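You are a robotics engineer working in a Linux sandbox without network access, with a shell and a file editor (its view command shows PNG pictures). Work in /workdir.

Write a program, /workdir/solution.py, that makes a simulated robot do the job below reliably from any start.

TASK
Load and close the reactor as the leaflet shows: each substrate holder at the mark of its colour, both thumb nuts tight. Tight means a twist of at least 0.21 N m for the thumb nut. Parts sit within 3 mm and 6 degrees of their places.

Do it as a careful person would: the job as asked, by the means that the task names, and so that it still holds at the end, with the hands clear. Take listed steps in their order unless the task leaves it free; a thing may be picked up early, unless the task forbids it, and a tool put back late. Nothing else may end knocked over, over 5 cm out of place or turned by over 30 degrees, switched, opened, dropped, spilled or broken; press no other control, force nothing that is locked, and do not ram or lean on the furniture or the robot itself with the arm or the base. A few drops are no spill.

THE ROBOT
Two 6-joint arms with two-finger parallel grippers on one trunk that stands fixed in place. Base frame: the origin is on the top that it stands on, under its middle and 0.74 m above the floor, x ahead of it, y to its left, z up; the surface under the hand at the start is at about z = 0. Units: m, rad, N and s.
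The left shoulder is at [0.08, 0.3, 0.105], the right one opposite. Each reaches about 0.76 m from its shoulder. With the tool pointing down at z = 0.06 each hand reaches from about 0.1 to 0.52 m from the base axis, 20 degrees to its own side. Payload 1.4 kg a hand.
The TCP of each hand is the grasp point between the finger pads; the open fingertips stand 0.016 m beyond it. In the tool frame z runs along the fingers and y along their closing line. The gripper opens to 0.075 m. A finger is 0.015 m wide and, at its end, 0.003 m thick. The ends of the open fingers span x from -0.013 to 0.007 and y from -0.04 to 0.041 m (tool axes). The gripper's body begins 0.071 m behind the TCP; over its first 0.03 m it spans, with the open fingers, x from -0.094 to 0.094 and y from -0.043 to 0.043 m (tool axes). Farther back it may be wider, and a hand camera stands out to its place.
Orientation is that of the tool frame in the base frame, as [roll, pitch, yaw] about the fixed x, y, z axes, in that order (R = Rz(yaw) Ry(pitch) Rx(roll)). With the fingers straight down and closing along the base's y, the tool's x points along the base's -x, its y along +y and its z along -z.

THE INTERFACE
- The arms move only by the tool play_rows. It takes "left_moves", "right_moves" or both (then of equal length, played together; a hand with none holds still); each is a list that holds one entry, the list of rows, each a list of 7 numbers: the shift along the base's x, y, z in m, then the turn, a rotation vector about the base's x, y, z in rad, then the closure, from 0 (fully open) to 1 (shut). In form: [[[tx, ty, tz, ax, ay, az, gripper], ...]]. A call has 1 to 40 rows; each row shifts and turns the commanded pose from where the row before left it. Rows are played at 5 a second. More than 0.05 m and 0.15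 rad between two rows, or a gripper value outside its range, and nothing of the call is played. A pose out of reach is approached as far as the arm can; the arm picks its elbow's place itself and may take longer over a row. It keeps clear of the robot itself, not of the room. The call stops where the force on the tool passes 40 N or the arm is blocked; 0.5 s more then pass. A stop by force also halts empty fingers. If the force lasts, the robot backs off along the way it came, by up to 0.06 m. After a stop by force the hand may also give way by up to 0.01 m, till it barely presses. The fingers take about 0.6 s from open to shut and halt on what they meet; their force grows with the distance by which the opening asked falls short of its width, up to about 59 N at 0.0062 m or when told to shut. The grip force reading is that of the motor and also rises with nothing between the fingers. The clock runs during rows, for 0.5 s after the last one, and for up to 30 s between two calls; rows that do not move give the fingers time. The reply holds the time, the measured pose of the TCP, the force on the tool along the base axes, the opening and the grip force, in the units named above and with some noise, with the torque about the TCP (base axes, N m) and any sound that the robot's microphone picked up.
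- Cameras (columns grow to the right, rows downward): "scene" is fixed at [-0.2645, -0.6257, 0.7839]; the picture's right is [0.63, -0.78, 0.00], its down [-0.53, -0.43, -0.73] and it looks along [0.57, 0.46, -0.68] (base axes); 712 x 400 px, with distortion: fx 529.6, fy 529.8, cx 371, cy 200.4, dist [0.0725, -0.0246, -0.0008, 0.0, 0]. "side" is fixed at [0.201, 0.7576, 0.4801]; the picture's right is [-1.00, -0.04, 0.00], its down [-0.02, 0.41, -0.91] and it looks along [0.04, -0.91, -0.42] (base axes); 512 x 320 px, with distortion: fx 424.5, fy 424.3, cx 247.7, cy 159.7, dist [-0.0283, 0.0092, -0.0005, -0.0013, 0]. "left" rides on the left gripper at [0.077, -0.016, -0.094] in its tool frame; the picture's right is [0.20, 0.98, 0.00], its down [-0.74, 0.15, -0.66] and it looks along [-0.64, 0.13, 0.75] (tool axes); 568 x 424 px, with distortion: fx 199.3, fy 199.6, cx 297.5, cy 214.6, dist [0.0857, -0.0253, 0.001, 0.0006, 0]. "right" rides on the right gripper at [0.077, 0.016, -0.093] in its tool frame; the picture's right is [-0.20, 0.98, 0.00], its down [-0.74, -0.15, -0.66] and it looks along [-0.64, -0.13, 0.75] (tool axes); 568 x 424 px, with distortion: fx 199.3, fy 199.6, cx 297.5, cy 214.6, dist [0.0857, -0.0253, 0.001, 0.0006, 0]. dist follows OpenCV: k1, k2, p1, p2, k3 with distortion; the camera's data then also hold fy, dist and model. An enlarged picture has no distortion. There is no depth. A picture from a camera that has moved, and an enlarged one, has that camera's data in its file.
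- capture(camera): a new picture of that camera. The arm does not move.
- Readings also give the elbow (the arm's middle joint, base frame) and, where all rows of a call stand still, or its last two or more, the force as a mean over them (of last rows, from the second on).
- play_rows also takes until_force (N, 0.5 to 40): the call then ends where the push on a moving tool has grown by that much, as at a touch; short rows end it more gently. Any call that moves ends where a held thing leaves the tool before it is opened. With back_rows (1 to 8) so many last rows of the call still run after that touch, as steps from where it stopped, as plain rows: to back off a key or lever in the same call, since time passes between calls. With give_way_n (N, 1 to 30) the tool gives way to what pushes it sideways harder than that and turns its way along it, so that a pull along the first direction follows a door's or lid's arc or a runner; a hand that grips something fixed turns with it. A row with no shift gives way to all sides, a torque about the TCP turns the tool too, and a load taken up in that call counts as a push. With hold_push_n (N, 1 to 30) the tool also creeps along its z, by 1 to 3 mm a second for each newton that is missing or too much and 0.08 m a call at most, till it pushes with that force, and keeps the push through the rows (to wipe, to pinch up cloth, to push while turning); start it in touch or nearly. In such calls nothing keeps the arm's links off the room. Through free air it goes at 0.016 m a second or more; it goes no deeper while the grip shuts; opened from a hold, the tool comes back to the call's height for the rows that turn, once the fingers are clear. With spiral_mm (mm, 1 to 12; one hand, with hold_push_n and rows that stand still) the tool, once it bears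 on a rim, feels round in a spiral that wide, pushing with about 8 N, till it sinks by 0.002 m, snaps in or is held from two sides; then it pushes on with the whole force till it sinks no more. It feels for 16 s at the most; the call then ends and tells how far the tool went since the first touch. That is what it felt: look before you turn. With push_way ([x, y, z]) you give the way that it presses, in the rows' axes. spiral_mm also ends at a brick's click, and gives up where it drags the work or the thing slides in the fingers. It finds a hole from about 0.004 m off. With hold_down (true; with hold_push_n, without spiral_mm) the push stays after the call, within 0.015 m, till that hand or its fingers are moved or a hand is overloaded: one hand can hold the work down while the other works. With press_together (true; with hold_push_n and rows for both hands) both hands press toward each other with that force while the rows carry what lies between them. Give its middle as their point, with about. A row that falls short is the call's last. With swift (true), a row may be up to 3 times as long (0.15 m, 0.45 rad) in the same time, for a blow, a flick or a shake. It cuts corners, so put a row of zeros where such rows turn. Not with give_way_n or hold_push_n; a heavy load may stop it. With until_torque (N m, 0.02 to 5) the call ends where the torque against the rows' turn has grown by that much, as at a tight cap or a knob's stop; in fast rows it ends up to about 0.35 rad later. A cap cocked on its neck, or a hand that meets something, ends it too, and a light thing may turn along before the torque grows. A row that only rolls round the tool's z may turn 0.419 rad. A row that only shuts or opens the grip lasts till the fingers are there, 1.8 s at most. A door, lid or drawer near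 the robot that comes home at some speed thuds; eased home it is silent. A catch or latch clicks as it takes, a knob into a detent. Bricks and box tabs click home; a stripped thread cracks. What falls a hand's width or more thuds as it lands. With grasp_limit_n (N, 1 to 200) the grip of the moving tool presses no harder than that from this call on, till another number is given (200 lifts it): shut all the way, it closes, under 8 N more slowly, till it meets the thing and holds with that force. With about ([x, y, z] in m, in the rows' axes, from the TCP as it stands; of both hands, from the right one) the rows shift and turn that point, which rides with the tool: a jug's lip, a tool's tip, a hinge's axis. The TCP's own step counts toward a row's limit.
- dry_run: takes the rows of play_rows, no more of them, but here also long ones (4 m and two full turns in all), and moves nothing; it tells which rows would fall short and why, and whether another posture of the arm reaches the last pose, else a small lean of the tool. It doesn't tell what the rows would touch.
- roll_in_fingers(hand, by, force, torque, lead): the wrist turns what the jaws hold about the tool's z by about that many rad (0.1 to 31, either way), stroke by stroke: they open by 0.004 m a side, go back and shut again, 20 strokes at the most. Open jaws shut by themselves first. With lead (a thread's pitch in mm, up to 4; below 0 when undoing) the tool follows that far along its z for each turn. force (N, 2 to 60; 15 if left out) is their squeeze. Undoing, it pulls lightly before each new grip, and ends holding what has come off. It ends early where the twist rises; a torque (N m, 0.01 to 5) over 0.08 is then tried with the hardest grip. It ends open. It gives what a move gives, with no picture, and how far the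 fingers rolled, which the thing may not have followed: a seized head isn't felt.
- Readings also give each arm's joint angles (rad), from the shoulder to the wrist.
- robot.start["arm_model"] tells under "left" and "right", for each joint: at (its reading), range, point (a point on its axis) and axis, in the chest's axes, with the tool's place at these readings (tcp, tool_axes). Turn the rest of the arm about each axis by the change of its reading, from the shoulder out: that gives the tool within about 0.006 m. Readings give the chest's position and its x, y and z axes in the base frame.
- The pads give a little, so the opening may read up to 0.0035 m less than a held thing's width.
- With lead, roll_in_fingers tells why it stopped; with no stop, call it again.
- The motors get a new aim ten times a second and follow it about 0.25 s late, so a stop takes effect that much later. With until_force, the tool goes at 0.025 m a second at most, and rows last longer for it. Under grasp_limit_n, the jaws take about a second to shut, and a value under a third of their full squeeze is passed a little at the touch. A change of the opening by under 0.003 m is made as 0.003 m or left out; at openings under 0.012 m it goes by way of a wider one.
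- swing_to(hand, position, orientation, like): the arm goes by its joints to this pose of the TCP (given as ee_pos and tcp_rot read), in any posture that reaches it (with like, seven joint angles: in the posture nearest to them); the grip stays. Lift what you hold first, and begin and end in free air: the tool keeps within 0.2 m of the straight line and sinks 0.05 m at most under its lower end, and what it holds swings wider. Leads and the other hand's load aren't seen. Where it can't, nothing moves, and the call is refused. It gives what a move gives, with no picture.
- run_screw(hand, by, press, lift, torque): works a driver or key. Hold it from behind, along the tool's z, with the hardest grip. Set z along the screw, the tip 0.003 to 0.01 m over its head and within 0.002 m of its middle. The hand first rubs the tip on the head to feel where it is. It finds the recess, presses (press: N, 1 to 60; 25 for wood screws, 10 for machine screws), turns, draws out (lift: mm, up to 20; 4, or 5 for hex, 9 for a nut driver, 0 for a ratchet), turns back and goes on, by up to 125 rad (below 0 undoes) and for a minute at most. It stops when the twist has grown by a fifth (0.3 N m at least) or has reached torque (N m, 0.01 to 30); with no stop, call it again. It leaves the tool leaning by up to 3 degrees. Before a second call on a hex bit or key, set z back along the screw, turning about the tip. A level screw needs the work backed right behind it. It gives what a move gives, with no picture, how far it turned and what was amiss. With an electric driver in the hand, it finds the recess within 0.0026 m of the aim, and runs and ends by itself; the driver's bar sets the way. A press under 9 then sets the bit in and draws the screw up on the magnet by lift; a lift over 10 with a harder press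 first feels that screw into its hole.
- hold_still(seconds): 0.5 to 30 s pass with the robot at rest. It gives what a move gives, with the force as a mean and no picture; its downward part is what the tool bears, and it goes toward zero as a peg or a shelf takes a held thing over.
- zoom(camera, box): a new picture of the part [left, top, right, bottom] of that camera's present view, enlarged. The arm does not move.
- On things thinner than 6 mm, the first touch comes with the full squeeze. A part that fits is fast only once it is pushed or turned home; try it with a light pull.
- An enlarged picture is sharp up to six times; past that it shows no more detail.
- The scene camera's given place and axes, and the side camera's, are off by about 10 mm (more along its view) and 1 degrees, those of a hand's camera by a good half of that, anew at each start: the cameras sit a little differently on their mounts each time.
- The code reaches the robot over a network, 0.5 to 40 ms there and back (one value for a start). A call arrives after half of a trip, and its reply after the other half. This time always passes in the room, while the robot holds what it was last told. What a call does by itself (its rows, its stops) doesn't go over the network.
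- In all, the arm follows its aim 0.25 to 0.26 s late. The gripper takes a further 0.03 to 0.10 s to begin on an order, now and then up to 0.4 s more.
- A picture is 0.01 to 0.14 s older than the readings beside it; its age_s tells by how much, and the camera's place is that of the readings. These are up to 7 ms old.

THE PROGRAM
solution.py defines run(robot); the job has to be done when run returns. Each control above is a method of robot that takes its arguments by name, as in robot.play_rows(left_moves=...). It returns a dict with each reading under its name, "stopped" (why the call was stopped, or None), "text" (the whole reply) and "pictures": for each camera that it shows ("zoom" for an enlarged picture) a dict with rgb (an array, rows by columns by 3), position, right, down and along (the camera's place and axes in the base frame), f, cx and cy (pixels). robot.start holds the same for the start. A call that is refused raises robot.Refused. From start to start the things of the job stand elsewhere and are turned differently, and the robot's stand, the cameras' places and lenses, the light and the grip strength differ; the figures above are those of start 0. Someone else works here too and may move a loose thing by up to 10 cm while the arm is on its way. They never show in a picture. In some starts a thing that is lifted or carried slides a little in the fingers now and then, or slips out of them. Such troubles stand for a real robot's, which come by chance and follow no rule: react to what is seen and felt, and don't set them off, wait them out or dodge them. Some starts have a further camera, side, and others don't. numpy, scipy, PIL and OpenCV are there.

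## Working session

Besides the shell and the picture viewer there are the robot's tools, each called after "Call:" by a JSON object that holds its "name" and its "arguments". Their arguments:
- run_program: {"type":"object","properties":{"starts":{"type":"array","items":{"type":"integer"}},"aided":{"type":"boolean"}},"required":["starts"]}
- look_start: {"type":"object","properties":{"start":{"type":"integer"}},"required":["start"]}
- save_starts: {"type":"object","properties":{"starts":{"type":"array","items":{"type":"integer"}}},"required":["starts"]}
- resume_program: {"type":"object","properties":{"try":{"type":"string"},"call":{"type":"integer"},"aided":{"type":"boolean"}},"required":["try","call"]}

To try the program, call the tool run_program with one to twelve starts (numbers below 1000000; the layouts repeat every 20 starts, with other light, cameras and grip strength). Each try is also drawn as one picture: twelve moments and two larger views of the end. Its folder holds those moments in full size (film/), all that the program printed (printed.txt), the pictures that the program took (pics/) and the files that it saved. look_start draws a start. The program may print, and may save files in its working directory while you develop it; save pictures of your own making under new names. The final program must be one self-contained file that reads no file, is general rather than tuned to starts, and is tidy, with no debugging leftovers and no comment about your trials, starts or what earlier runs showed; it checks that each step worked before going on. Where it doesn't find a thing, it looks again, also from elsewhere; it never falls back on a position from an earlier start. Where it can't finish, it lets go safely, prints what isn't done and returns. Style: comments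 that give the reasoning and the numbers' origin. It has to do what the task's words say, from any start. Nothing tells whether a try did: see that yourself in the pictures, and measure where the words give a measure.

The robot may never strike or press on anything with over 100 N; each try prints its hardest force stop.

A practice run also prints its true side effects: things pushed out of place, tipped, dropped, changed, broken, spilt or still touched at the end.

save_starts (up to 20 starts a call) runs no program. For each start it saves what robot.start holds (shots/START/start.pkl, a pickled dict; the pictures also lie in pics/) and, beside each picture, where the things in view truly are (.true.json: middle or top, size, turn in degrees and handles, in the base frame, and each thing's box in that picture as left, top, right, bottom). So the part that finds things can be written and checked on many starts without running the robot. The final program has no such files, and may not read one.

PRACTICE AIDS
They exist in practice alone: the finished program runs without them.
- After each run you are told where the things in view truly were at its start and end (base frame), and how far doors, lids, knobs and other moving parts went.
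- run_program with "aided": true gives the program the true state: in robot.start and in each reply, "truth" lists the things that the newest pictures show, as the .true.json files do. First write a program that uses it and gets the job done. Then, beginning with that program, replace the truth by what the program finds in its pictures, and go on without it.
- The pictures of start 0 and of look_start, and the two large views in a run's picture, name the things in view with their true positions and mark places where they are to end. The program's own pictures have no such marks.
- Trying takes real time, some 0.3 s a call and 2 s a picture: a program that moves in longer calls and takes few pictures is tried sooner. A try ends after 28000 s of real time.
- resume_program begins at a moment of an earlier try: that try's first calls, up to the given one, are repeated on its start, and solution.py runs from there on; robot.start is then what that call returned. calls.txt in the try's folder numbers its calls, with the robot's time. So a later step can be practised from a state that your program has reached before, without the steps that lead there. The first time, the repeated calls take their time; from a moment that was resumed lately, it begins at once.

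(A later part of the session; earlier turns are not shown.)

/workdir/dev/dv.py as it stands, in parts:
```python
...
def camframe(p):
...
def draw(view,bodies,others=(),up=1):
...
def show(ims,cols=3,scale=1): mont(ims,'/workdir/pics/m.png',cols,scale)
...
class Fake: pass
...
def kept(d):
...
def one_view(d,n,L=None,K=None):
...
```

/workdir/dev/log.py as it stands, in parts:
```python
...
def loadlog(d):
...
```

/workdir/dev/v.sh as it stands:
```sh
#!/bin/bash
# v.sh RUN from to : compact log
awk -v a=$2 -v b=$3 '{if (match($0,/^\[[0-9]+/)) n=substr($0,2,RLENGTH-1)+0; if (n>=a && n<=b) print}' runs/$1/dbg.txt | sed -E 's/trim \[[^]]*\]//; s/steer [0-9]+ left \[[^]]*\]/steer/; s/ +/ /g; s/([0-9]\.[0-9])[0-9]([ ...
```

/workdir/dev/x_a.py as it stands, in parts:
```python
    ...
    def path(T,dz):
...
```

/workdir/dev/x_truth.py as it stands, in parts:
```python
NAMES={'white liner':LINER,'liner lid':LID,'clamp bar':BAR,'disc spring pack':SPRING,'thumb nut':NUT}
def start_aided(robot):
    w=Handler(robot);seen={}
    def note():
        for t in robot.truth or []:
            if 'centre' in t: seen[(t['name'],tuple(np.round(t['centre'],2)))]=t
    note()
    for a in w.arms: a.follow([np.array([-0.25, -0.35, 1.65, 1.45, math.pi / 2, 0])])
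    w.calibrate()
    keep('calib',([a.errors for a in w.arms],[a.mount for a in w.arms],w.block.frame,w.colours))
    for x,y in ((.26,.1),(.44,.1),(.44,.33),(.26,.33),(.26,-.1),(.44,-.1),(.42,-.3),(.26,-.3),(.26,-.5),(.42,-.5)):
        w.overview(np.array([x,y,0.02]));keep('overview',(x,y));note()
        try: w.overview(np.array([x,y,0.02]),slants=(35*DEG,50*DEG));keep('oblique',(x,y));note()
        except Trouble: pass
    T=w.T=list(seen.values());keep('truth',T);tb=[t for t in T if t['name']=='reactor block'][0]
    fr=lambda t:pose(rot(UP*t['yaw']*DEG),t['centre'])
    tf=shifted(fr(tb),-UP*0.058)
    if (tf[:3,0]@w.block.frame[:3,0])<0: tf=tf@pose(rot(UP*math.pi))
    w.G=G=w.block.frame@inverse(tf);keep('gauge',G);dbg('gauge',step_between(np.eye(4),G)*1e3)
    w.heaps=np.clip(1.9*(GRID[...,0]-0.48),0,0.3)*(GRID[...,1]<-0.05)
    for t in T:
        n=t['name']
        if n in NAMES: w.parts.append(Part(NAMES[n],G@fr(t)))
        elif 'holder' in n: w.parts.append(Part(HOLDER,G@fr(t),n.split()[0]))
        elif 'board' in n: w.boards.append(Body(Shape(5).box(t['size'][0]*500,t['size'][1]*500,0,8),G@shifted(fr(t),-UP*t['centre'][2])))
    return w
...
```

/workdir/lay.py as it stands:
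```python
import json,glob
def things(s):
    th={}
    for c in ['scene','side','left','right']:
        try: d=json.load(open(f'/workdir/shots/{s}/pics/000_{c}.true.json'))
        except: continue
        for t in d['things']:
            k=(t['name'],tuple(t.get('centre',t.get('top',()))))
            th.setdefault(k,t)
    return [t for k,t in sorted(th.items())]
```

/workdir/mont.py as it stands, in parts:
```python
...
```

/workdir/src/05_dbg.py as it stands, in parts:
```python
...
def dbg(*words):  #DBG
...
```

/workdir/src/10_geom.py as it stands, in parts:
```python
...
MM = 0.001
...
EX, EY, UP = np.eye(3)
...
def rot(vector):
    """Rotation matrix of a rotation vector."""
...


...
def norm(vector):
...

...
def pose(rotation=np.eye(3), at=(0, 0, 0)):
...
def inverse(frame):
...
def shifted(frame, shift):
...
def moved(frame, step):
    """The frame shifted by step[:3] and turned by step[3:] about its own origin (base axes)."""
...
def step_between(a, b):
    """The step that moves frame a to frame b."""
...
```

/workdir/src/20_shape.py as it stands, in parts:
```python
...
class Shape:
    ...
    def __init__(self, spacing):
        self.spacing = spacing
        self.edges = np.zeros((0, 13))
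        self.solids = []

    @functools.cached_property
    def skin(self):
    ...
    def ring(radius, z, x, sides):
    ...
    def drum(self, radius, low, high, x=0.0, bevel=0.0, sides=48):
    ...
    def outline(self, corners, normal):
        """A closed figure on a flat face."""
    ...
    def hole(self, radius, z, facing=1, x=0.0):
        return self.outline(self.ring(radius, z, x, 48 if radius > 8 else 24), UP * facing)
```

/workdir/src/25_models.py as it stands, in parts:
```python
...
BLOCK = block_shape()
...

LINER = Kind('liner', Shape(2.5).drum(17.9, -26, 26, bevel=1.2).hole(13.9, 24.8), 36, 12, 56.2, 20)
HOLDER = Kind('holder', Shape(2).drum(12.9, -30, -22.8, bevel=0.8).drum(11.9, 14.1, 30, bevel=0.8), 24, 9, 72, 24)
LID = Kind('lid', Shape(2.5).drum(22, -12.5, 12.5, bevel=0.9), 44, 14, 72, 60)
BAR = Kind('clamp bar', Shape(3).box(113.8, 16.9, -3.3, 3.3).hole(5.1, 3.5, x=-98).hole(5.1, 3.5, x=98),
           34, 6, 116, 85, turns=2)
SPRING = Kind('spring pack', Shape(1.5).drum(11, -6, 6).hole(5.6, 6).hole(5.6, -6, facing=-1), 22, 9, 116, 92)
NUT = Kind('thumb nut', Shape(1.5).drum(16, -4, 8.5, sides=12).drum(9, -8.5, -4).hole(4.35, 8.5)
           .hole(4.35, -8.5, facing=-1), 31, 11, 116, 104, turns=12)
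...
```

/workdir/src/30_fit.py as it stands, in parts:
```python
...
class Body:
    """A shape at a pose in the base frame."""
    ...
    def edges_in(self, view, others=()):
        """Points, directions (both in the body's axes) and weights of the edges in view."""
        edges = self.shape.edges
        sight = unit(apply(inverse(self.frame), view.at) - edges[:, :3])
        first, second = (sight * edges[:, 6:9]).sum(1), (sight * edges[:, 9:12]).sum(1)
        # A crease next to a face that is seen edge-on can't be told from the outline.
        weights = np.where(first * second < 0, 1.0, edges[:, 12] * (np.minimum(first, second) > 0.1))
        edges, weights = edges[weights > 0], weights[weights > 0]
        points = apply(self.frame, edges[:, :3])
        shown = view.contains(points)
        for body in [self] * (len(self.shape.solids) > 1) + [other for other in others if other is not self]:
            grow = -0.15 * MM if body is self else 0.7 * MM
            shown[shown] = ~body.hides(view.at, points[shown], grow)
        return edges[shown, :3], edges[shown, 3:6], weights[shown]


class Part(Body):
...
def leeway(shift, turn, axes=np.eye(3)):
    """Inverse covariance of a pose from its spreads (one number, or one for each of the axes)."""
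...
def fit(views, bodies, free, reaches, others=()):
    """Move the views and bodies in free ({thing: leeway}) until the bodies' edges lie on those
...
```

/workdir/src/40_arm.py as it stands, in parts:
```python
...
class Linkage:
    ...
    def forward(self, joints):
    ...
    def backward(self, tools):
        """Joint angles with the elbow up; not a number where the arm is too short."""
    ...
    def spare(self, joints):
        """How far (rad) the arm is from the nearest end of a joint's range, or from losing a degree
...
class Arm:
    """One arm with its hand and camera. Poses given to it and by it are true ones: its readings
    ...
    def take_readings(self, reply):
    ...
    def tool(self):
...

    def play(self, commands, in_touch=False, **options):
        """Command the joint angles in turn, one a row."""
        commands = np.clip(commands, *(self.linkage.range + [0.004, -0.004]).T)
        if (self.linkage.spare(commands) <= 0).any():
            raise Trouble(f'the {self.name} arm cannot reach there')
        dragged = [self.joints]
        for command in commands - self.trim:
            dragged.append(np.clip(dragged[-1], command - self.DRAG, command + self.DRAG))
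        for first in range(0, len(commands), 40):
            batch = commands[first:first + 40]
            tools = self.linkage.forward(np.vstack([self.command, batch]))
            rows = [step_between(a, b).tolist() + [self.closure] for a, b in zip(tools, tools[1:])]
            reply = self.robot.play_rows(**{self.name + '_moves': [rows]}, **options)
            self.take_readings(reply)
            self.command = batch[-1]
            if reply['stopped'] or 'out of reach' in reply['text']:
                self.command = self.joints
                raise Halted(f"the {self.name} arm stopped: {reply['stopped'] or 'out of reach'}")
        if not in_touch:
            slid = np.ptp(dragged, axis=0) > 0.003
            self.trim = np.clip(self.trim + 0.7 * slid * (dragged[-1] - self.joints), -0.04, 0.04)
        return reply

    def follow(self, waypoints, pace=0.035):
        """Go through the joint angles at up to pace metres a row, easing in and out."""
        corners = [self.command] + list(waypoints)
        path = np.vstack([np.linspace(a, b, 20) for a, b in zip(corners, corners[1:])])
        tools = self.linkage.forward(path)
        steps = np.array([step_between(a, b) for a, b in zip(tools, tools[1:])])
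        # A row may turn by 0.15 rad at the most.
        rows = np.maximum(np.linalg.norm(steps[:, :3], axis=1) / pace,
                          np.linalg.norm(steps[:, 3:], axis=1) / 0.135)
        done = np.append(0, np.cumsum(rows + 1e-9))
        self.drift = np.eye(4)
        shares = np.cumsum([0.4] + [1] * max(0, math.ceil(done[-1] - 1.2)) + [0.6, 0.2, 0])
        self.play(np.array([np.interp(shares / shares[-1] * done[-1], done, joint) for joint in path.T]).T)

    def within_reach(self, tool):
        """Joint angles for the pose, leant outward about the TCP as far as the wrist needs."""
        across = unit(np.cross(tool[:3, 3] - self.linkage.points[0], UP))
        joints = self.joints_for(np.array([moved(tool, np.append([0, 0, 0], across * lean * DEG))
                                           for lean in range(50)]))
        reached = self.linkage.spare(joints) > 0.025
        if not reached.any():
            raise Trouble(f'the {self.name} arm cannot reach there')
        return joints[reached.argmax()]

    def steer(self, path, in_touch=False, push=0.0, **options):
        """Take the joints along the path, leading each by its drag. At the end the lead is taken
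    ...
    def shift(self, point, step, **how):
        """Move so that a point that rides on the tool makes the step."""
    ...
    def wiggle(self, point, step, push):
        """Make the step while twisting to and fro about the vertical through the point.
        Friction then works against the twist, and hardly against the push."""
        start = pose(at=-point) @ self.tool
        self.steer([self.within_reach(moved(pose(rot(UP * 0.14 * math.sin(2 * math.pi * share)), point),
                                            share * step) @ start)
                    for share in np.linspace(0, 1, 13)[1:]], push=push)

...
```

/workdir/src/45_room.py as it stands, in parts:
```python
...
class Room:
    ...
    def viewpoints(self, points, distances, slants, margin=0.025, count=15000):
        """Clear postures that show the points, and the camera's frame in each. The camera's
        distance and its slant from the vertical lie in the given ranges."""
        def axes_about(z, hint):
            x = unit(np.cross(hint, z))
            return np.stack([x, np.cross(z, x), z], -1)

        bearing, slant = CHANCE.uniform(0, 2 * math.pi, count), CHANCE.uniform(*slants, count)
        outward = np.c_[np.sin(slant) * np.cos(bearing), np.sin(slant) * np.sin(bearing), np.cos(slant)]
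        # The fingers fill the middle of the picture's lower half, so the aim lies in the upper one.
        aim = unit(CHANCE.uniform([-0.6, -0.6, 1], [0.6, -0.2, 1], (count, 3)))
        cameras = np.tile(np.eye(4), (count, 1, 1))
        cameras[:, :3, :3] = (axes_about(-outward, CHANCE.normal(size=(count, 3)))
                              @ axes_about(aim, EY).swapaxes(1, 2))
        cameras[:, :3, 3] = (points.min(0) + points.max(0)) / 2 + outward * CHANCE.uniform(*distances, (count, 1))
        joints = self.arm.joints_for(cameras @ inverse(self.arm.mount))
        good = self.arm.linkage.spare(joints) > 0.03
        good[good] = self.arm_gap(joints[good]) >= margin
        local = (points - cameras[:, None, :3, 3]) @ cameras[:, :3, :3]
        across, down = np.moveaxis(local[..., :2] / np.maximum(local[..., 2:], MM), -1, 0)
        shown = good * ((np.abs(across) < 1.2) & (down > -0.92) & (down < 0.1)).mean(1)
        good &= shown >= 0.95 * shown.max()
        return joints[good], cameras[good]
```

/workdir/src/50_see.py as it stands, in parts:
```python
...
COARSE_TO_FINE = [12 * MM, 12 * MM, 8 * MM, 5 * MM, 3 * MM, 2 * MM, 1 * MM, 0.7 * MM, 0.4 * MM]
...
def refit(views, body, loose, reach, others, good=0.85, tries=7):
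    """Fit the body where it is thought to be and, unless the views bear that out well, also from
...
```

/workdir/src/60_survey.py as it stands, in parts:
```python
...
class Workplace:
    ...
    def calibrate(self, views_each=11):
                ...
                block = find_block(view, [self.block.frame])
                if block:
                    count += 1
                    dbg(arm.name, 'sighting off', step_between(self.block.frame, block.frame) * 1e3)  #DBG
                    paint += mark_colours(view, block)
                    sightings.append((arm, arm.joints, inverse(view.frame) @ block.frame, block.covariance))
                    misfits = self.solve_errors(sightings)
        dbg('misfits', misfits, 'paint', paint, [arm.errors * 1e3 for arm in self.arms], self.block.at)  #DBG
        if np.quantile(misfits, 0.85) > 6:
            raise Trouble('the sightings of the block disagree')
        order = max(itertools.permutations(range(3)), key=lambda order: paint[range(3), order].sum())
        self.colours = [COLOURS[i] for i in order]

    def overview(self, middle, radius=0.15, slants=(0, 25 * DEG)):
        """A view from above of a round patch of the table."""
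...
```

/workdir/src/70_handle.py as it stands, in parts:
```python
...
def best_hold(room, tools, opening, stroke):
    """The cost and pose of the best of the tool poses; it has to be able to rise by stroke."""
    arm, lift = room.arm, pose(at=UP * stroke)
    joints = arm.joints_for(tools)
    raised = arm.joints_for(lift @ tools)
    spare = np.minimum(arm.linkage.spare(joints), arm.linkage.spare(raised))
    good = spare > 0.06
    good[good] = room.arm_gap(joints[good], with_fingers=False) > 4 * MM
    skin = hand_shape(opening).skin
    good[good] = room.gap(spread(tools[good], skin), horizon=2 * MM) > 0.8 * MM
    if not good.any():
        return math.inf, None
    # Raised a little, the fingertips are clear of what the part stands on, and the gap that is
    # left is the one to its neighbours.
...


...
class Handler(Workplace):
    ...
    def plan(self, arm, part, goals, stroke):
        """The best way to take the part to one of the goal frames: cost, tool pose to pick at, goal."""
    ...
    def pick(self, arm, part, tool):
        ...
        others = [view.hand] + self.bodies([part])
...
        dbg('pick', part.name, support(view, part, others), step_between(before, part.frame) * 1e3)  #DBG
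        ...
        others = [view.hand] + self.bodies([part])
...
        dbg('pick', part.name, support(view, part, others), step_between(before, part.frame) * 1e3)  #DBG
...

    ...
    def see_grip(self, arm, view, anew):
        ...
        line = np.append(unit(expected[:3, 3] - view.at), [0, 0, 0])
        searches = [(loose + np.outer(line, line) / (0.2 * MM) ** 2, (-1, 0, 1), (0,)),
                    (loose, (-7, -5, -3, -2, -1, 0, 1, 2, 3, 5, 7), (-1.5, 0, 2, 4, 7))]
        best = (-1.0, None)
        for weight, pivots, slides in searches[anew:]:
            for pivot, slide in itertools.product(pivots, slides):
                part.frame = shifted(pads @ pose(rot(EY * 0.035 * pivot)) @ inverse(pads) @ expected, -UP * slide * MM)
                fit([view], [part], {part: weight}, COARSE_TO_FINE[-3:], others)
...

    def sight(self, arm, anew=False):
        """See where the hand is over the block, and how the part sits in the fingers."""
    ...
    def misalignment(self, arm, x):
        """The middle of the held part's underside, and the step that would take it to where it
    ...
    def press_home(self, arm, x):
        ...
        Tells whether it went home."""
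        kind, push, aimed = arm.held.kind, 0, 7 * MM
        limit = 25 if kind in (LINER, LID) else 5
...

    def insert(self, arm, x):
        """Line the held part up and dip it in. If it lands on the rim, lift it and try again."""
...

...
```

```bash
cd /workdir
cat > dev/p.sh <<'E'
#!/bin/bash
# p.sh RUN : compact dips
grep -E "PUSH|DIP| miss|TRUTH|plan.*array" runs/$1/dbg.txt | sed -E 's/ +/ /g' | awk '/ plan /{gsub(/array|\(|\)|,/,"");printf "\n%s",substr($0,1,110)} /DIP/{on=1;printf "\n%s DIP ",$1} /TRUTH/{on=0} on&&/PUSH/{printf "P%s ",$4} on&&/miss/{gsub(/\[/,"");gsub(/\]/,"");split($0,a," ");printf "(%.1f %.1f %.1f|%.0f %.0f) ",a[4],a[5],a[6],a[7],a[8]}'; echo
E
chmod +x dev/p.sh; for s in 2 4 6 12; do echo == $s; dev/p.sh 021_start$s; tail -12 runs/021_start$s/dbg.txt | grep -E "in [a-z_]+$" | awk '{printf "%s ",$NF}'; done; grep misfits -A1 runs/021_start{14,18}/dbg.txt | cut -c1-250
```

```text
== 2

[99 178s] plan left liner 0.3423 0.0 [-0.18 0.46 1.52 1.13 1.54 1.59]
[121 DIP (0.1 0.8 1.5|-5 -4) P5 (0.5 0.5 5.1|2 6) P5 (0.5 0.4 5.1|2 7) P10 (0.3 0.3 9.0|0 9) P10 (0.3 0.3 9.0|-0 9) P15 (0.3 0.3 15.9|0 3) P15 (0.3 0.2 16.0|-0 3) P20 (0.6 0.6 29.5|-10 4) P20 (0.8 0.9 32.0|2 6) P20 (0.9 0.9 34.4|-1 2) (0.9 0.8 34.5|-1 1) 
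[158 250s] plan left liner 0.4004 4.999999999999992 [-0.03 0.36 1.66 1.08 1.46 1.53]
[162 256s] plan left liner 0.3885 4.999999999999992 [0.13 0.38 1.64 1.08 1.44 1.53]
[162 256s] plan right liner 6.885 49.999999999999986 [ 0.94 0.82 1.12 0.35 1.59 -0.01]
[182 DIP (0.5 0.4 0.9|-1 -1) P5 (0.4 0.3 4.8|-1 10) P5 (0.5 0.2 4.9|3 6) P10 (0.3 0.7 8.9|5 8) P10 (0.4 1.0 8.8|8 4) P15 (0.4 0.9 16.4|-7 11) P15 (0.4 0.9 16.6|-2 9) P20 (0.4 0.8 30.3|-11 8) P20 (0.4 0.8 34.3|-7 8) (0.4 0.6 34.0|-11 7) 
[216 308s] plan left liner 0.7191 9.999999999999975 [0.2  0.46 1.54 1.09 1.37 1.54]
[238 DIP (-0.7 -0.8 1.6|-11 -1) P5 (0.0 0.0 0.0|0 0) 
press_home wiggle within_reach == 4

[99 153s] plan left liner 1.483 19.999999999999993 [-0.07 0.23 1.92 0.96 1.16 1.62]
[99 153s] plan right liner 7.244 50.00000000000001 [ 1.  0.78 1.21 0.3  1.58 -0.03]
[121 DIP (0.3 0.1 0.8|3 -4) P5 (0.3 0.2 5.8|9 1) P5 (0.3 0.1 5.8|7 -1) P10 (0.2 -0.1 13.1|-3 13) P10 (0.3 -0.0 13.6|3 5) P15 (-0.2 -0.6 34.8|-10 15) (-0.1 -0.6 34.8|-9 14) 
[146 211s] plan left liner 2.379 24.99999999999999 [ 0.73 0.41 1.7  1.01 1.94 -1.6 ]
[165 DIP (0.7 1.6 1.2|-1 -25) (1.4 1.0 -0.8|-1 -27) (-0.8 1.3 -5.3|12 5) (-1.3 -0.4 -4.6|8 2) (0.4 1.1 -6.1|12 -0) (-0.2 0.3 -5.0|10 -1) (-0.2 0.3 -5.0|10 -1) 
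[177 DIP (-0.5 -0.9 1.4|-35 16) P5 (0.3 -1.1 1.6|2 5) P10 (0.2 -1.5 1.3|-4 1) (-2.5 -2.6 -4.8|-28 45) (6.2 5.9 -4.5|89 -65) (-2.9 0.6 -13.2|27 12) (-0.3 0.3 -5.0|10 5) (0.8 1.1 -6.1|12 4) (0.5 1.6 -6.6|13 4) (0.7 -0.3 -7.3|5 5) (-1.3 1.0 -8.0|9 12) (-0.6 2.3 -10.1|15 8) (-0.5 2.5 -4.7|20 5) (-0.5 0.9 -5.6|13 6) 
[207 DIP (-0.6 1.4 0.2|5 -2) P5 (-0.3 -0.9 13.3|-1 -2) P5 (-2.0 -2.7 13.3|-41 35) P10 (-3.8 -4.3 32.9|-24 24) P10 (-3.6 -3.8 34.1|-12 5) (-3.6 -3.8 34.0|-14 3) 
[229 320s] plan left liner 3.312 35.000000000000036 [ 0.51 0.15 1.97 0.48 1.19 -0.5 ]
[250 DIP (-0.2 1.0 -0.1|3 4) P5 (0.4 -1.5 10.2|-26 -6) P5 (0.2 -1.1 10.3|-18 -3) P10 (0.5 -1.4 13.5|1 8) P10 (0.3 -1.3 13.7|4 10) P15 (0.4 -1.5 20.3|-7 2) P15 (0.1 -1.2 20.6|-7 4) P20 (0.3 -1.3 32.8|-20 -2) P20 (0.1 -1.1 32.9|-22 -2) P25 (0.1 -0.2 35.8|-14 -7) 
play f call _answer == 6

[99 180s] plan left liner 2.34 19.999999999999993 [ 0.52 0.21 1.91 0.93 1.92 -1.5 ]
[99 180s] plan right liner 9.169 50.0 [1.04 0.86 1.04 0.34 1.69 0.05]
[135 DIP (-0.7 0.2 -0.1|7 -9) P5 (0.0 0.0 0.0|0 0) 
press_home wiggle within_reach == 12

[99 181s] plan left liner 0.4103 4.999999999999992 [-0.09 0.18 1.89 1.03 1.47 1.48]
[99 181s] plan right liner 13.65 49.99999999999998 [1.05 0.97 0.85 0.45 1.54 0.01]
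[127 DIP (-0.5 -0.0 1.9|-15 -5) P5 (-0.2 -1.1 21.6|-27 -10) P5 (-0.1 -0.4 21.6|4 -2) P10 (0.6 -0.5 34.5|-22 2) (0.5 -0.4 34.5|-20 3) 
[146 247s] plan left liner 1.131 14.999999999999995 [0.02 0.33 1.74 1.03 1.3  1.51]
[170 DIP (-0.7 0.6 1.6|-10 -4) P5 (0.0 0.0 0.0|0 0) 
press_home wiggle within_reach runs/021_start14/dbg.txt:[58 109s] misfits [ 4.55  2.4   3.34  2.66  1.61  2.9   6.51  1.61  2.05  1.56  7.22  7.5   2.96  4.86  1.42  3.65  3.19  7.9  29.16  5.5   1.87  2.54] paint [[21.5   0.    0.  ]
runs/021_start14/dbg.txt- [ 0.   16.    0.  ]
--
runs/021_start18/dbg.txt:[64 123s] misfits [  7.89  40.7    1.67   2.5    1.71   1.94  52.92 147.76   1.21   3.62   4.35   4.74   3.14   0.59   2.44   2.75   1.43   1.42   1.19   1.92   3.34   2.32] paint [[22.    0.    0.  ]
runs/021_start18/dbg.txt- [ 0.   18.24  0.  ]
```

```bash
cd /workdir && dev/v.sh 021_start2 145 158 170 | grep -v steer; grep -E "share|sighting|fingers" runs/021_start18/dbg.txt | sed -E 's/ +/ /g;s/([0-9])\.[0-9]+([] ])/\1\2/g' | awk '/share/{s=$5} /sighting/{print $0,s}' | head -12;  grep -E "share|sighting" runs/021_start14/dbg.txt | sed -E 's/ +/ /g;s/([0-9])\.[0-9]+([] ])/\1\2/g' | awk '/share/{s=$5} /sighting/{print $0,s}' | sed -n '7p;11,12p;18,20p'
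```

```text
[145 240s] bearings 0.878 [ 0.0 1.9 -0.6 4.6 3.5 2.4]
[145 240s] grip 0.8557 [ 0.8 -0.1 29.7] [1. 3.]
[145 240s] miss [ 0.5 0.6 29.4 -9.7 3.6 -0. ] [([0.284, -0.034, 0.051], 1)]
[145 240s] PUSH 20
[148 242s] bearings 0.8677 [ 0.4 -1.3 -0.1 -3.8 -2.5 -2.0]
[148 242s] grip 0.8597 [ 1.1 -0.2 29.4] [-3. 2.]
[148 242s] miss [ 0.8 0.9 31.9 1.9 5.8 0. ] [([0.284, -0.034, 0.049], 1)]
[148 242s] PUSH 20
[151 244s] bearings 0.8777 [-0.2 -0.3 0.2 -0.4 0.5 0.3]
[151 244s] grip 0.8684 [ 1.1 -0.2 29.4] [-3. 1.]
[151 244s] miss [ 0.8 0.8 34.3 -0.9 2.1 0. ] [([0.284, -0.034, 0.046], 1)]
[154 246s] bearings 0.867 [ 0.6 -1.9 3.5 -9.2 -4.0 0.9]
[154 246s] grip 0.8482 [ 1.1 -0.1 29.5] [-3. 0.]
[154 246s] miss [ 0.8 0.8 34.4 -1.0 1.0 0. ] [([0.284, -0.034, 0.046], 1)]
[155 247s] fingers 0.043 0.0429 0
[158 250s] TRUTH liner [{'name': 'white liner', 'centre': [0.284, -0.034, 0.046], 'size': [0.036, 0.036, 0.052], 'yaw': 6.0, 'tilt': 1, 'foot_top_z': [0.02, 0.073]}] beli
[158 250s] plan left liner 0.4004 (4.999999999999992, array([-0.03, 0.36, 1.66, 1.08, 1.46, 1.5]))
[158 250s] plan right liner inf None
[14 26s] right sighting off [ -4 -43 16 -114 -156 -43] 0.9208
[17 28s] right sighting off [ 3 -16 -17 -30 28 -21] 0.8477
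[19 31s] right sighting off [ 3 45 10 45 -48 -0] 0.8312
[23 40s] right sighting off [-0 -1 1 -0 -2 -9] 0.9156
[25 42s] right sighting off [-4 0 -3 2 12 -1] 0.9155
[27 45s] right sighting off [-0 -1 -0 4 0 -0] 0.7125
[29 49s] right sighting off [ 5. 25 23 -16 -50 102 ] 0.9323
[31 52s] right sighting off [ -76 -27 -57 -57 234 -122] 0.889
[33 55s] right sighting off [ 0 0 0 -2 -8 -0] 0.7348
[35 64s] right sighting off [ 2 -0 2 2 -7 -9] 0.7652
[37 67s] right sighting off [-5 2 0 2 4 4] 0.7286
[41 75s] left sighting off [ 40 9 -2 40 -37 -3 ] 0.8836
[23 43s] right sighting off [ 2 3 0 19 1 -9] 0.865
[31 59s] right sighting off [ 2 1 0 -3 -32 4] 0.734
[35 68s] left sighting off [ 22 30 -12 117 -55 -26] 0.8389
[50 92s] left sighting off [ -5 -1 -5 -11 21 -2] 0.7754
[52 95s] left sighting off [-16 -3 -0 19 -22 -66] 0.8787
[54 99s] left sighting off [ 5 -6 3 -10 -8 7] 0.9359
```

```bash
cd /workdir && cat > dev/d4.py <<'E'
import sys;sys.path.insert(0,'dev')
from dv import *
for d,ns in (('runs/021_start18',range(12,36)),('runs/021_start14',range(48,56))):
    L=loadlog(d);rb=Fake();rb.start=L[0][3];A={h:Arm(rb,h) for h in('left','right')};cmd={h:a.linkage.forward(a.joints) for h,a in A.items()}
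    for n,name,kw,r,t in L:
        if name=='play_rows':
            h='left' if 'left_moves' in kw else 'right';a=A[h];a.take_readings(r);rows=kw[h+'_moves'][0]
            for row in rows: cmd[h]=moved(cmd[h],np.array(row[:6]))
        if name=='zoom' and n in ns:
            a=A[kw['camera']];p=r['pictures']['zoom']
            print(n,len(rows),a.joints,((a.linkage.backward(cmd[a.name])-a.joints)*1e3).round(),(step_between(a.tool@a.mount,camframe(p))*1e3).round(),a.force)
print(list(r.keys()))
E
python dev/d4.py | sed -E 's/ +/ /g'
```

```text
13 37 [-0.58 -1.17 2.67 0.53 0.37 1.63] [ -1. 3. 9. -39. 3. 18.] [ 0. 0. 0. -1. 0. -1.] [-1.2 -1.7 1.2]
14 37 [-0.58 -1.17 2.67 0.53 0.37 1.63] [ -1. 3. 9. -39. 3. 18.] [ 0. 0. 1. 2. 2. -2.] [-1.2 -1.7 1.2]
16 8 [ 0.72 -1. 2.43 0.56 1.58 1.65] [-16. 5. -8. 31. -33. -28.] [ 0. 0. -0. 0. 2. -0.] [-1.3 2.3 -2.5]
17 8 [ 0.72 -1. 2.43 0.56 1.58 1.65] [-16. 5. -8. 31. -33. -28.] [ 1. 0. -0. -0. -0. -3.] [-1.3 2.3 -2.5]
19 7 [ 1.22 -0.21 1.41 1.39 2.09 1.97] [ 7. 12. -15. 15. 23. 11.] [ 1. 0. -1. -2. 0. -1.] [ 2.2 -1.9 -2.4]
21 10 [0.45 0.53 0.73 1.35 1.21 1. ] [ -7. 23. -26. 144. -12. -7.] [-0. 0. 0. -0. 0. 0.] [-9.1 -2.5 -7.8]
23 26 [ 1.2 -0.26 1.99 0.71 2.18 -1.4 ] [ 8. -11. 14. -18. 7. -9.] [ 1. 0. -0. -0. 3. 1.] [0.4 1.4 2. ]
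25 9 [ 0.4 -0.62 2.32 0.36 1.03 -1.6 ] [ -7. -8. 13. -20. -12. -1.] [ 1. -0. 0. -0. 1. 0.] [1.5 0.8 0.6]
27 8 [ 0.26 0.34 1.07 1.25 1.09 -1.84] [ -4. 13. -19. 16. 7. -6.] [ 1. 0. -0. -1. 1. 1.] [-3.8 -0.3 -2.9]
29 17 [ 2.21 -0.96 2.33 1.4 2.69 -0.73] [ 8. -17. 11. -32. 17. -27.] [ 1. -0. 0. -1. 1. 0.] [-1.3 1.3 1.3]
31 11 [ 0.69 -0.26 1.43 1.47 1.47 -1.89] [ 15. 17. -12. 38. -5. -137.] [ 1. 0. -0. -3. 2. 2.] [-2.4 0.4 -2.8]
33 10 [-0.24 -0.46 1.81 0.99 0.69 -2.03] [ -6. -9. 11. -17. -7. 19.] [ 1. -0. 0. 0. 2. -1.] [ 0.6 -0.5 1.9]
35 39 [-0.73 -0.47 2.04 1.44 0.88 1.92] [-2. -3. 11. 8. 6. 39.] [ 1. 0. 0. -2. 2. 0.] [0. 0.3 0.6]
48 9 [ 0.12 -0.36 2.14 0.55 0.99 1.85] [ -3. 1. -11. 12. -9. -6.] [ 1. -1. 1. 0. -1. 0.] [ 0. -0.8 -0.7]
50 8 [0.22 0.37 1.07 1.47 1.21 1.83] [ 7. 10. -13. 13. 13. -4.] [ 1. -1. 1. 2. -2. 0.] [-3.6 1.4 -1.8]
52 12 [-0.43 -0.86 2.41 1.44 0.38 2. ] [ 11. -13. 10. 31. -9. 5.] [ 2. 0. 1. 2. -1. 1.] [ 0.6 -1.2 0. ]
54 16 [ 0.85 -0.27 1.35 1.37 1.93 1.97] [ 10. -0. -3. -10. 17. 38.] [ 0. -0. 1. 0. -1. -0.] [ 0.2 2. -2.1]
['stopped', 'text', '2.01 times; it has an f, cx and cy of its own', 'truth', 'pictures']
```

```bash
cd /workdir && awk '{if (match($0,/^\[[0-9]+/)) n=substr($0,2,RLENGTH-1)+0; if (n>=176 && n<=208) print}' runs/021_start4/dbg.txt | grep -v bearings | sed -E 's/ +/ /g; s/([0-9]\.[0-9])[0-9]([] ])/\1\2/g; s/ [0-9]+s\]/]/; s/\[\(\[0\.[0-9]+, -0\.[0-9]+,//' | cut -c1-150 | head -48
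```

```text
[176] steer 6 left [-3. 0. 4. -2.0 -2.7 0. ] [ 0.8 0.7 -0.7] trim [ 3. -13. -3. -5. -7. 2.] F [ 5. -5.4 1.4] [0.0 0.0 0. ]
[176] miss [ 0.3 1.0 -6.1 11.6 -0.0 0. ]  0.089], 2)]
[176] NUDGE [ 0.7 0.6 0. 1.3 -8.2 0. ]
[177] steer 6 left [ 2. 0. -4. 2.5 5.1 0. ] [-0.1 -0.2 0.5] trim [ 3. -13. -3. -5. -4. 2.] F [ 2.9 -3.3 0.1] [0.0 0.0 0.0]
[177] miss [-0.2 0.2 -5.0 10.1 -1.2 -0. ]  0.089], 2)]
[177] miss [-0.2 0.2 -5.0 10.1 -1.2 -0. ]  0.089], 2)]
[177] DIP 1
[178] steer 4 left [ 0. 10.9 4. -3. 0. 0. ] [ 0.0 0.1 -6.0] trim [ 3. -13. -3. -5. -4. 2.] F [-1.9 1.2 -1.4] [-0.0 -0.0 -0.0]
[180] grip 0.4372 [-7.6 -1.0 30.5 ] [444. -24.]
[180] miss [ -0.5 -0.8 1.4 -34.5 16.2 -0. ]  0.083], 1)]
[180] PUSH 5
[181] steer 13 left [ -1.9 5.3 2.0 -12.0 -5.5 -2.2] [ 1.4 -1.4 -1.9] trim [ 3. -13. -3. -5. -4. 2.] F [-1.4 1.5 3. ] [-0.0 0.0 0.0]
[183] grip 0.4707 [-7.6 -1.2 30.4] [446. -18.]
[183] miss [ 0.3 -1.1 1.5 1.9 4.7 0. ]  0.082], 2)]
[183] PUSH 10
[184] steer 13 left [ 0.0 7.7 -1.4 -7.9 -4.4 -6.6] [ 0.5 -1.6 -2.3 ] trim [ 3. -13. -3. -5. -4. 2.] F [-2.7 2.9 7.9] [-0.0 0.1 0.0]
[186] grip 0.4061 [-7.5 -1.1 29.9] [450. -17.]
[186] miss [ 0.2 -1.5 1.3 -4.0 0.9 0. ]  0.082], 2)]
[187] steer 3 left [ 1.0 8.8 -1.5 0.9 -0.3 -0.1] [-0.3 -0.4 -3.5] trim [ 3. -13. -3. -5. -4. 2.] F [-0.3 -0.1 -0.9] [-0.0 0. -0.0]
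[189] grip 0.4102 [-7.7 -1.1 30.1] [451. -14.]
[189] miss [ -2.4 -2.6 -4.8 -28.1 44.7 0. ]  0.088], 2)]
[190] steer 3 left [-4.5 -1.2 -1.3 0.9 -2.7 0.2] [1.7 0.7 1.2] trim [ -0. -13. -4. -4. -6. 2.] F [-2.2 2.8 -2.5] [-0.0 -0.0 0.0]
[192] grip 0.4014 [-5.3 -0.7 30.6] [350. -24.]
[192] miss [ 6.2 5.8 -4.5 89.2 -64.9 0. ]  0.088], 2)]
[193] steer 4 left [ 2.7 15.2 -0.1 2.6 1.8 -0.5] [-1.0 -0.1 -7.3 ] trim [ 2. -2. -4. -2. -5. 2.] F [ 3.8 -2.4 0.6] [ 0.0 0.0 -0.0]
[195] grip 0.3875 [-5.2 -0.6 30.6] [346. -25.]
[195] miss [ -2.8 0.5 -13.2 26.8 11.6 0. ]  0.096], 5)]
[196] steer 3 left [ 3.9 -2.4 2.0 -1.7 3.2 4.9] [-1.2 -0.6 0.2] trim [ 5. -4. -3. -3. -2. 5.] F [-4.1 4.7 -2.9] [-0.0 0.0 -0.0]
[198] grip 0.3991 [-5.3 -0.5 30.6] [345. -26.]
[198] miss [-0.3 0.3 -4.9 10.0 4.8 0. ]  0.088], 5)]
[198] NUDGE [-0.5 -0.4 0. 1.5 -1.6 0. ]
[199] steer 6 left [-2. 2. 0. -0.3 -1.4 -2. ] [ 0.7 0.3 -0.7] trim [ 5. -4. -3. -3. -3. 5.] F [ 0.5 -0.9 0. ] [-0.0 0.0 -0.0]
[199] miss [ 0.8 1.1 -6.0 12.4 3.8 0. ]  0.088], 5)]
[199] NUDGE [ 0.7 0.2 0. 2.0 -4.0 0. ]
[200] steer 6 left [ 0. -2. 5. -2.6 3.6 0. ] [ 0.2 0.6 -0.7] trim [ 5. -4. -3. -3. -1. 5.] F [ 0.1 0.7 -1. ] [-0.0 0.0 -0.0]
[200] miss [ 0.4 1.5 -6.5 13.2 4.5 0. ]  0.089], 5)]
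[200] NUDGE [ 0.3 0.7 0. 2.0 -4.0 0. ]
[201] steer 6 left [ 0. 0. 6. -10.5 -1.3 0. ] [ 0.5 -0.9 -1.1] trim [ 5. -4. -3. -11. -2. 5.] F [-1.7 1.6 -2.2] [-0.0 -0.0 0. ]
[201] miss [ 0.6 -0.3 -7.3 5.4 4.8 0. ]  0.0], 5)]
[201] NUDGE [ 0.6 -1.2 0. -7. -4.6 0. ]
[202] steer 6 left [ 0. 0. 3. -0.2 -5.3 -4. ] [-1.0 0.1 -0.3] trim [ 5. -4. -3. -11. -5. 5.] F [-0.9 1.9 -1.8] [ 0.0 -0.0 -0.0]
[202] miss [-1.3 0.9 -8.0 8.7 11.6 0. ]  0.091], 5)]
[202] NUDGE [-1.3 -0. 0. -4.9 1.2 0. ]
[203] steer 6 left [ 0. 0. 5. 0.7 1.5 -1. ] [-0.4 1.0 -1.6] trim [ 5. -4. -3. -10. -4. 5.] F [-2. 1.6 -1. ] [-0.0 0. -0.0]
[203] miss [ -0.5 2.3 -10.1 15.1 7.6 0. ]  0.093], 5)]
[204] steer 3 left [-1.3 -0.7 -1.4 9.0 1.1 0.1 ] [-0.2 1.6 0.2] trim [ 5. -4. -4. -4. -3. 5.] F [ 0.4 0.8 -1.5] [-0.0 0. -0.0]
[206] grip 0.3833 [-5.1 -0.3 30.1] [339. -25.]
[206] miss [-0.5 2.4 -4.6 20.4 5.1 0. ]  0.087], 5)]
```

```bash
cd /workdir && dev/v.sh 021_start4 146 160 130 | grep -E "pick|grip|fingers"; cat >> dev/dv.py <<'E'
KK={k.name:k for k in (LINER,HOLDER,LID,BAR,SPRING,NUT)}
def sights(d,ns,raw=True):
    L=loadlog(d);K=kept(d);S=[(n,x) for name,n,x in K if name=='sight'];ims=[]
    for m in ns:
        n,x=min(S,key=lambda s:abs(s[0]-m));v=one_view(d,n,L,K)
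        ims+=[v.rgb]*raw+[draw(v,[Part(KK[x[0]],x[1]),Body(BLOCK,x[2])],[v.hand])]
    return ims
E
python -c "
import sys;sys.path.insert(0,'dev')
from dv import *
show(sights('runs/021_start4',[156,180],False)+sights('runs/021_start2',[151],False),3,0.8);print('ok')"
```

```text
[148 218s] pick liner (0.49911102340282765, 136) [-0.8 -1.7 -0.0 0.3 -0.6 -0. ]
[150 221s] pick liner (0.5777332493808212, 123) [-0.7 -0.4 -0.7 0.0 0.5 -0.0]
[153 226s] fingers 0 0.0348 57.4
[153 226s] gripped 0.0348 [-7.6 1.2 29.7] [ 424.3 -5.0 -905.4]
[158 239s] grip 0.348 [-7.8 -0.5 30.5] [429. 2.]
ok
```

View /workdir/pics/m.png

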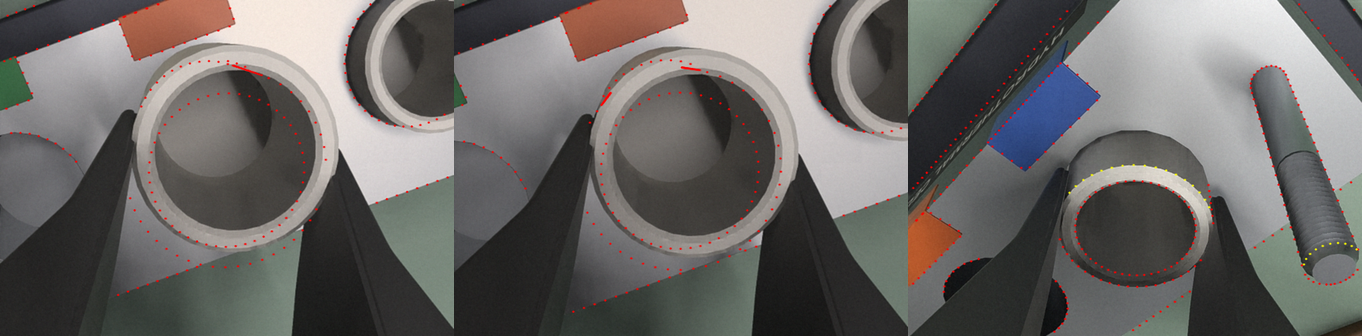

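```bash
cd /workdir && cat > dev/d5.py <<'E'
import sys;sys.path.insert(0,'dev')
from dv import *
for d in sys.argv[1:]:
    L=loadlog(d);K=kept(d);out={}
    for name,n,x in K:
        if name!='sight': continue
        rel=inverse(x[2])@x[1];T=[t for t in L[n][3].get('truth',[])+L[n-1][3].get('truth',[]) if 'centre' in t and x[0].split()[-1] in t['name'].split()[-1] and norm(np.array(t['centre'])-x[1][:3,3])<0.022]
        if T: out.setdefault(x[0],[]).append((T[0]['centre'][2]*1e3,rel[2,3]*1e3-T[0]['centre'][2]*1e3))
    for k,o in out.items():
        o=np.array(o);print(d,k,[(int(b*8),round(float(o[o[:,0]//8==b,1].mean()),1),int((o[:,0]//8==b).sum())) for b in np.unique(o[:,0]//8)])
E
python dev/d5.py runs/021_start{2,4,6,12} runs/020_start6 runs/017_start6
```

```text
runs/021_start2 liner [(40, 1.9, 4), (48, 1.6, 3), (64, 1.5, 4), (72, 1.3, 10), (80, 1.6, 6), (88, 1.6, 3), (96, 2.0, 1)]
runs/021_start4 liner [(40, 1.0, 3), (48, -0.8, 5), (56, 0.8, 2), (64, 0.5, 8), (72, 1.4, 2), (80, -0.3, 16), (88, -0.9, 4), (96, 0.1, 4)]
runs/021_start6 liner [(80, 1.3, 5), (88, 1.1, 4)]
runs/021_start12 liner [(40, 1.7, 2), (56, 1.1, 2), (72, 1.4, 2), (80, 1.4, 3), (88, 1.6, 3)]
runs/020_start6 holder [(48, -1.4, 3), (56, -1.7, 1), (64, -1.5, 1), (80, -1.2, 1), (96, -1.5, 7), (104, -1.0, 2), (112, -1.3, 2)]
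runs/017_start6 liner [(40, 0.8, 11), (48, 0.5, 1), (56, 1.5, 1), (64, 0.7, 1), (72, 1.0, 5), (80, 0.9, 11), (88, 0.8, 3)]
runs/017_start6 holder [(48, -1.1, 4), (64, -1.2, 1), (96, -0.5, 1), (104, -0.9, 3), (112, -3.6, 1)]
```

```bash
cd /workdir && cat > dev/ed.py <<'E'
def ed(p,*pairs):
    p='/workdir/'+p;s=open(p).read()
    for a,b in zip(pairs[::2],pairs[1::2]):
        if isinstance(a,tuple):
            i=s.index(a[0]);j=s.index(a[1],i) if a[1] else len(s);s=s[:i]+b+s[j:]
        else:
            assert s.count(a)==1,(p,s.count(a),a);s=s.replace(a,b)
    open(p,'w').write(s)
E
python - <<'E'
import sys;sys.path.insert(0,'dev')
from ed import ed
ed('src/40_arm.py',
'''        dragged = [self.joints]
''','''        corners = np.vstack([self.command, commands])
        commands = np.vstack([np.linspace(a, b, math.ceil(rows) + 1)[1:]
                              for a, b, rows in zip(corners, commands, self.rows_needed(corners, 0.047, 0.143))])
        dragged = [self.joints]
''',
'''    def play(self,''','''    def rows_needed(self, path, shift, turn):
        """For each leg of a path of the joints, the rows it takes at so many metres or radians a row."""
        tools = self.linkage.forward(path)
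        steps = np.array([step_between(a, b) for a, b in zip(tools, tools[1:])]).reshape(-1, 2, 3)
        return (np.linalg.norm(steps, axis=2) / [shift, turn]).max(1) + 1e-9

    def play(self,''',
('''        tools = self.linkage.forward(path)
        steps = np.array([step_between(a, b) for a, b in zip(tools, tools[1:])])
        # A row''','    def within_reach'),
'''        rows = np.maximum(self.rows_needed(path, pace, 0.135), np.abs(np.diff(path, axis=0)).max(1) / 0.135)
        done = np.append(0, np.cumsum(rows))
        self.drift = np.eye(4)
        shares = np.cumsum([0.4] + [1] * max(0, math.ceil(done[-1] - 1.2)) + [0.6, 0.2, 0])
        self.play(np.array([np.interp(shares / shares[-1] * done[-1], done, joint) for joint in path.T]).T)
        for _ in range(3):  # a wrist joint may still be under way
            if (np.abs(self.command - self.joints)[3:] > self.DRAG[3:] + 0.015).any():
                dbg('  waiting', (self.command - self.joints) * 1e3)  #DBG
                self.play([self.command] * 2)
                self.trim[3:] = np.clip(self.trim[3:], -0.01, 0.01)

''',
'''rot(UP * 0.14 * math.sin(2 * math.pi * share))''','''rot(UP * 0.15 * math.sin(4 * math.pi * share))''',
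'''np.linspace(0, 1, 13)[1:]], push=push)''','''np.linspace(0, 1, 17)[1:]], push=push)''')
ed('src/45_room.py','''        good = self.arm.linkage.spare(joints) > 0.03
''','''        # Near a stretched elbow or a folded wrist the arm is slow to come to rest.
        good = (self.arm.linkage.spare(joints) > 0.03) & (joints[:, 2] > 0.9) & (np.sin(joints[:, 4]) > 0.55)
''')
ed('src/60_survey.py','np.quantile(misfits, 0.85) > 6','np.median(misfits) > 6')
ed('src/20_shape.py','''        self.solids = []
''','''        self.solids = []
        self.mouth = None
''','''        return self.outline(self.ring(radius, z, x, 48 if radius > 8 else 24), UP * facing)
''','''        return self.outline(self.ring(radius, z, x, 48 if radius > 8 else 24), UP * facing)

    def well(self, radius, floor, mouth):
        self.mouth = np.array([radius, floor, mouth]) * MM
        return self.hole(radius, floor).hole(radius, mouth)
''')
ed('src/30_fit.py','''        edges, weights = edges[weights > 0], weights[weights > 0]
''','''        if self.shape.mouth is not None:  # the floor of a well shows only through its mouth
            radius, floor, mouth = self.shape.mouth
            passing = edges[:, :2] + sight[:, :2] * (mouth - floor) / np.maximum(sight[:, 2:], 1e-3)
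            weights[np.isclose(edges[:, 2], floor) & (np.linalg.norm(passing, axis=1) > radius - MM)] = 0
        edges, weights = edges[weights > 0], weights[weights > 0]
''')
ed('src/25_models.py','drum(17.9, -26, 26, bevel=1.2).hole(13.9, 24.8)','drum(18.12, -26, 26, bevel=1.2).well(14.08, -22, 24.8)',
'drum(12.9, -30, -22.8, bevel=0.8).drum(11.9, 14.1','drum(12.82, -30, -22.8, bevel=0.8).drum(11.8, 14.1')
ed('src/70_handle.py',
'''    good = spare > 0.06
''','''    good = (spare > 0.06) & (np.abs(joints[:, 5]) < arm.linkage.range[5, 1] - 0.27)  # room for a twist
''',
"""fit([view], [part], {part: leeway([8 * MM, 8 * MM, 1 * MM], 0.004)}, COARSE_TO_FINE[2:], others)""","""refit([view], part, leeway([8 * MM, 8 * MM, 1 * MM], 0.004), 5 * MM, others, good=1)""",
"""fit([view], [part], {part: leeway(2 * MM, 0.004)}, COARSE_TO_FINE[4:], others)""","""refit([view], part, leeway(2 * MM, 0.004), 3 * MM, others, good=1)""",
"(-1, 0, 1), (0,)),","(-1, 0, 1), [(0, 0)]),",
"(-7, -5, -3, -2, -1, 0, 1, 2, 3, 5, 7), (-1.5, 0, 2, 4, 7))]","(-7, -5, -3, -2, -1, 0, 1, 2, 3, 5, 7), [(0, 0), (0, 2), (0, 4), (0, 7), (-2, 0), (2, 0), (-4, 0), (4, 0)])]",
"""for pivot, slide in itertools.product(pivots, slides):
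                part.frame = shifted(pads @ pose(rot(EY * 0.035 * pivot)) @ inverse(pads) @ expected, -UP * slide * MM)""",
"""for pivot, (aside, out) in itertools.product(pivots, slides):
                part.frame = pads @ pose(rot(EY * 0.035 * pivot), (aside * MM, 0, out * MM)) @ inverse(pads) @ expected""",
('        kind, push, aimed = arm.held','    def insert('),
'''        kind, push, before, step = arm.held.kind, 0, 0.0, 7 * MM
        limit = 25 if kind in (LINER, LID) else 5
        for _ in range(20):
            self.sight(arm)
            foot, miss = self.misalignment(arm, x)
            depth, left = miss[2], kind.entry - kind.seat - miss[2]
            stuck = depth - before < 0.6 * step
            if left < 3 * MM and push >= min(limit, 10) and depth - before < 1.5 * MM:
                break
            if stuck and depth < 3 * MM and (norm(miss[:2]) > 1.8 * MM or push >= min(limit, 10)):
                return False
            if depth - before < 1 * MM and push >= limit:
                break
            push = min(push + 5 * (stuck or left < 3 * MM and push < 10), limit)
            dbg('PUSH', push)  #DBG
            before, step = depth, np.clip(left, 2 * MM, 8 * MM if push else 14 * MM)
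            miss[:3] = np.append(miss[:2] * (depth < 5 * MM or not push), -step if depth > 3 * MM else -4 * MM)
            if push and kind is not BAR:
                arm.wiggle(foot, miss, push)
            else:
                arm.shift(foot, miss, push=push, in_touch=True)
        arm.steer([arm.joints], in_touch=True)
        self.sight(arm)
        self.misalignment(arm, x)
        return depth > 3 * MM

''')
ed('dev/x_truth.py',"        try: w.overview(np.array([x,y,0.02]),slants","        if not OBLIQUE: continue\n        try: w.overview(np.array([x,y,0.02]),slants","def start_aided","OBLIQUE=False\ndef start_aided")
E
./build.sh dev/x_state.py dev/x_truth.py dev/x_a.py
```

```text
1521 solution.py
```

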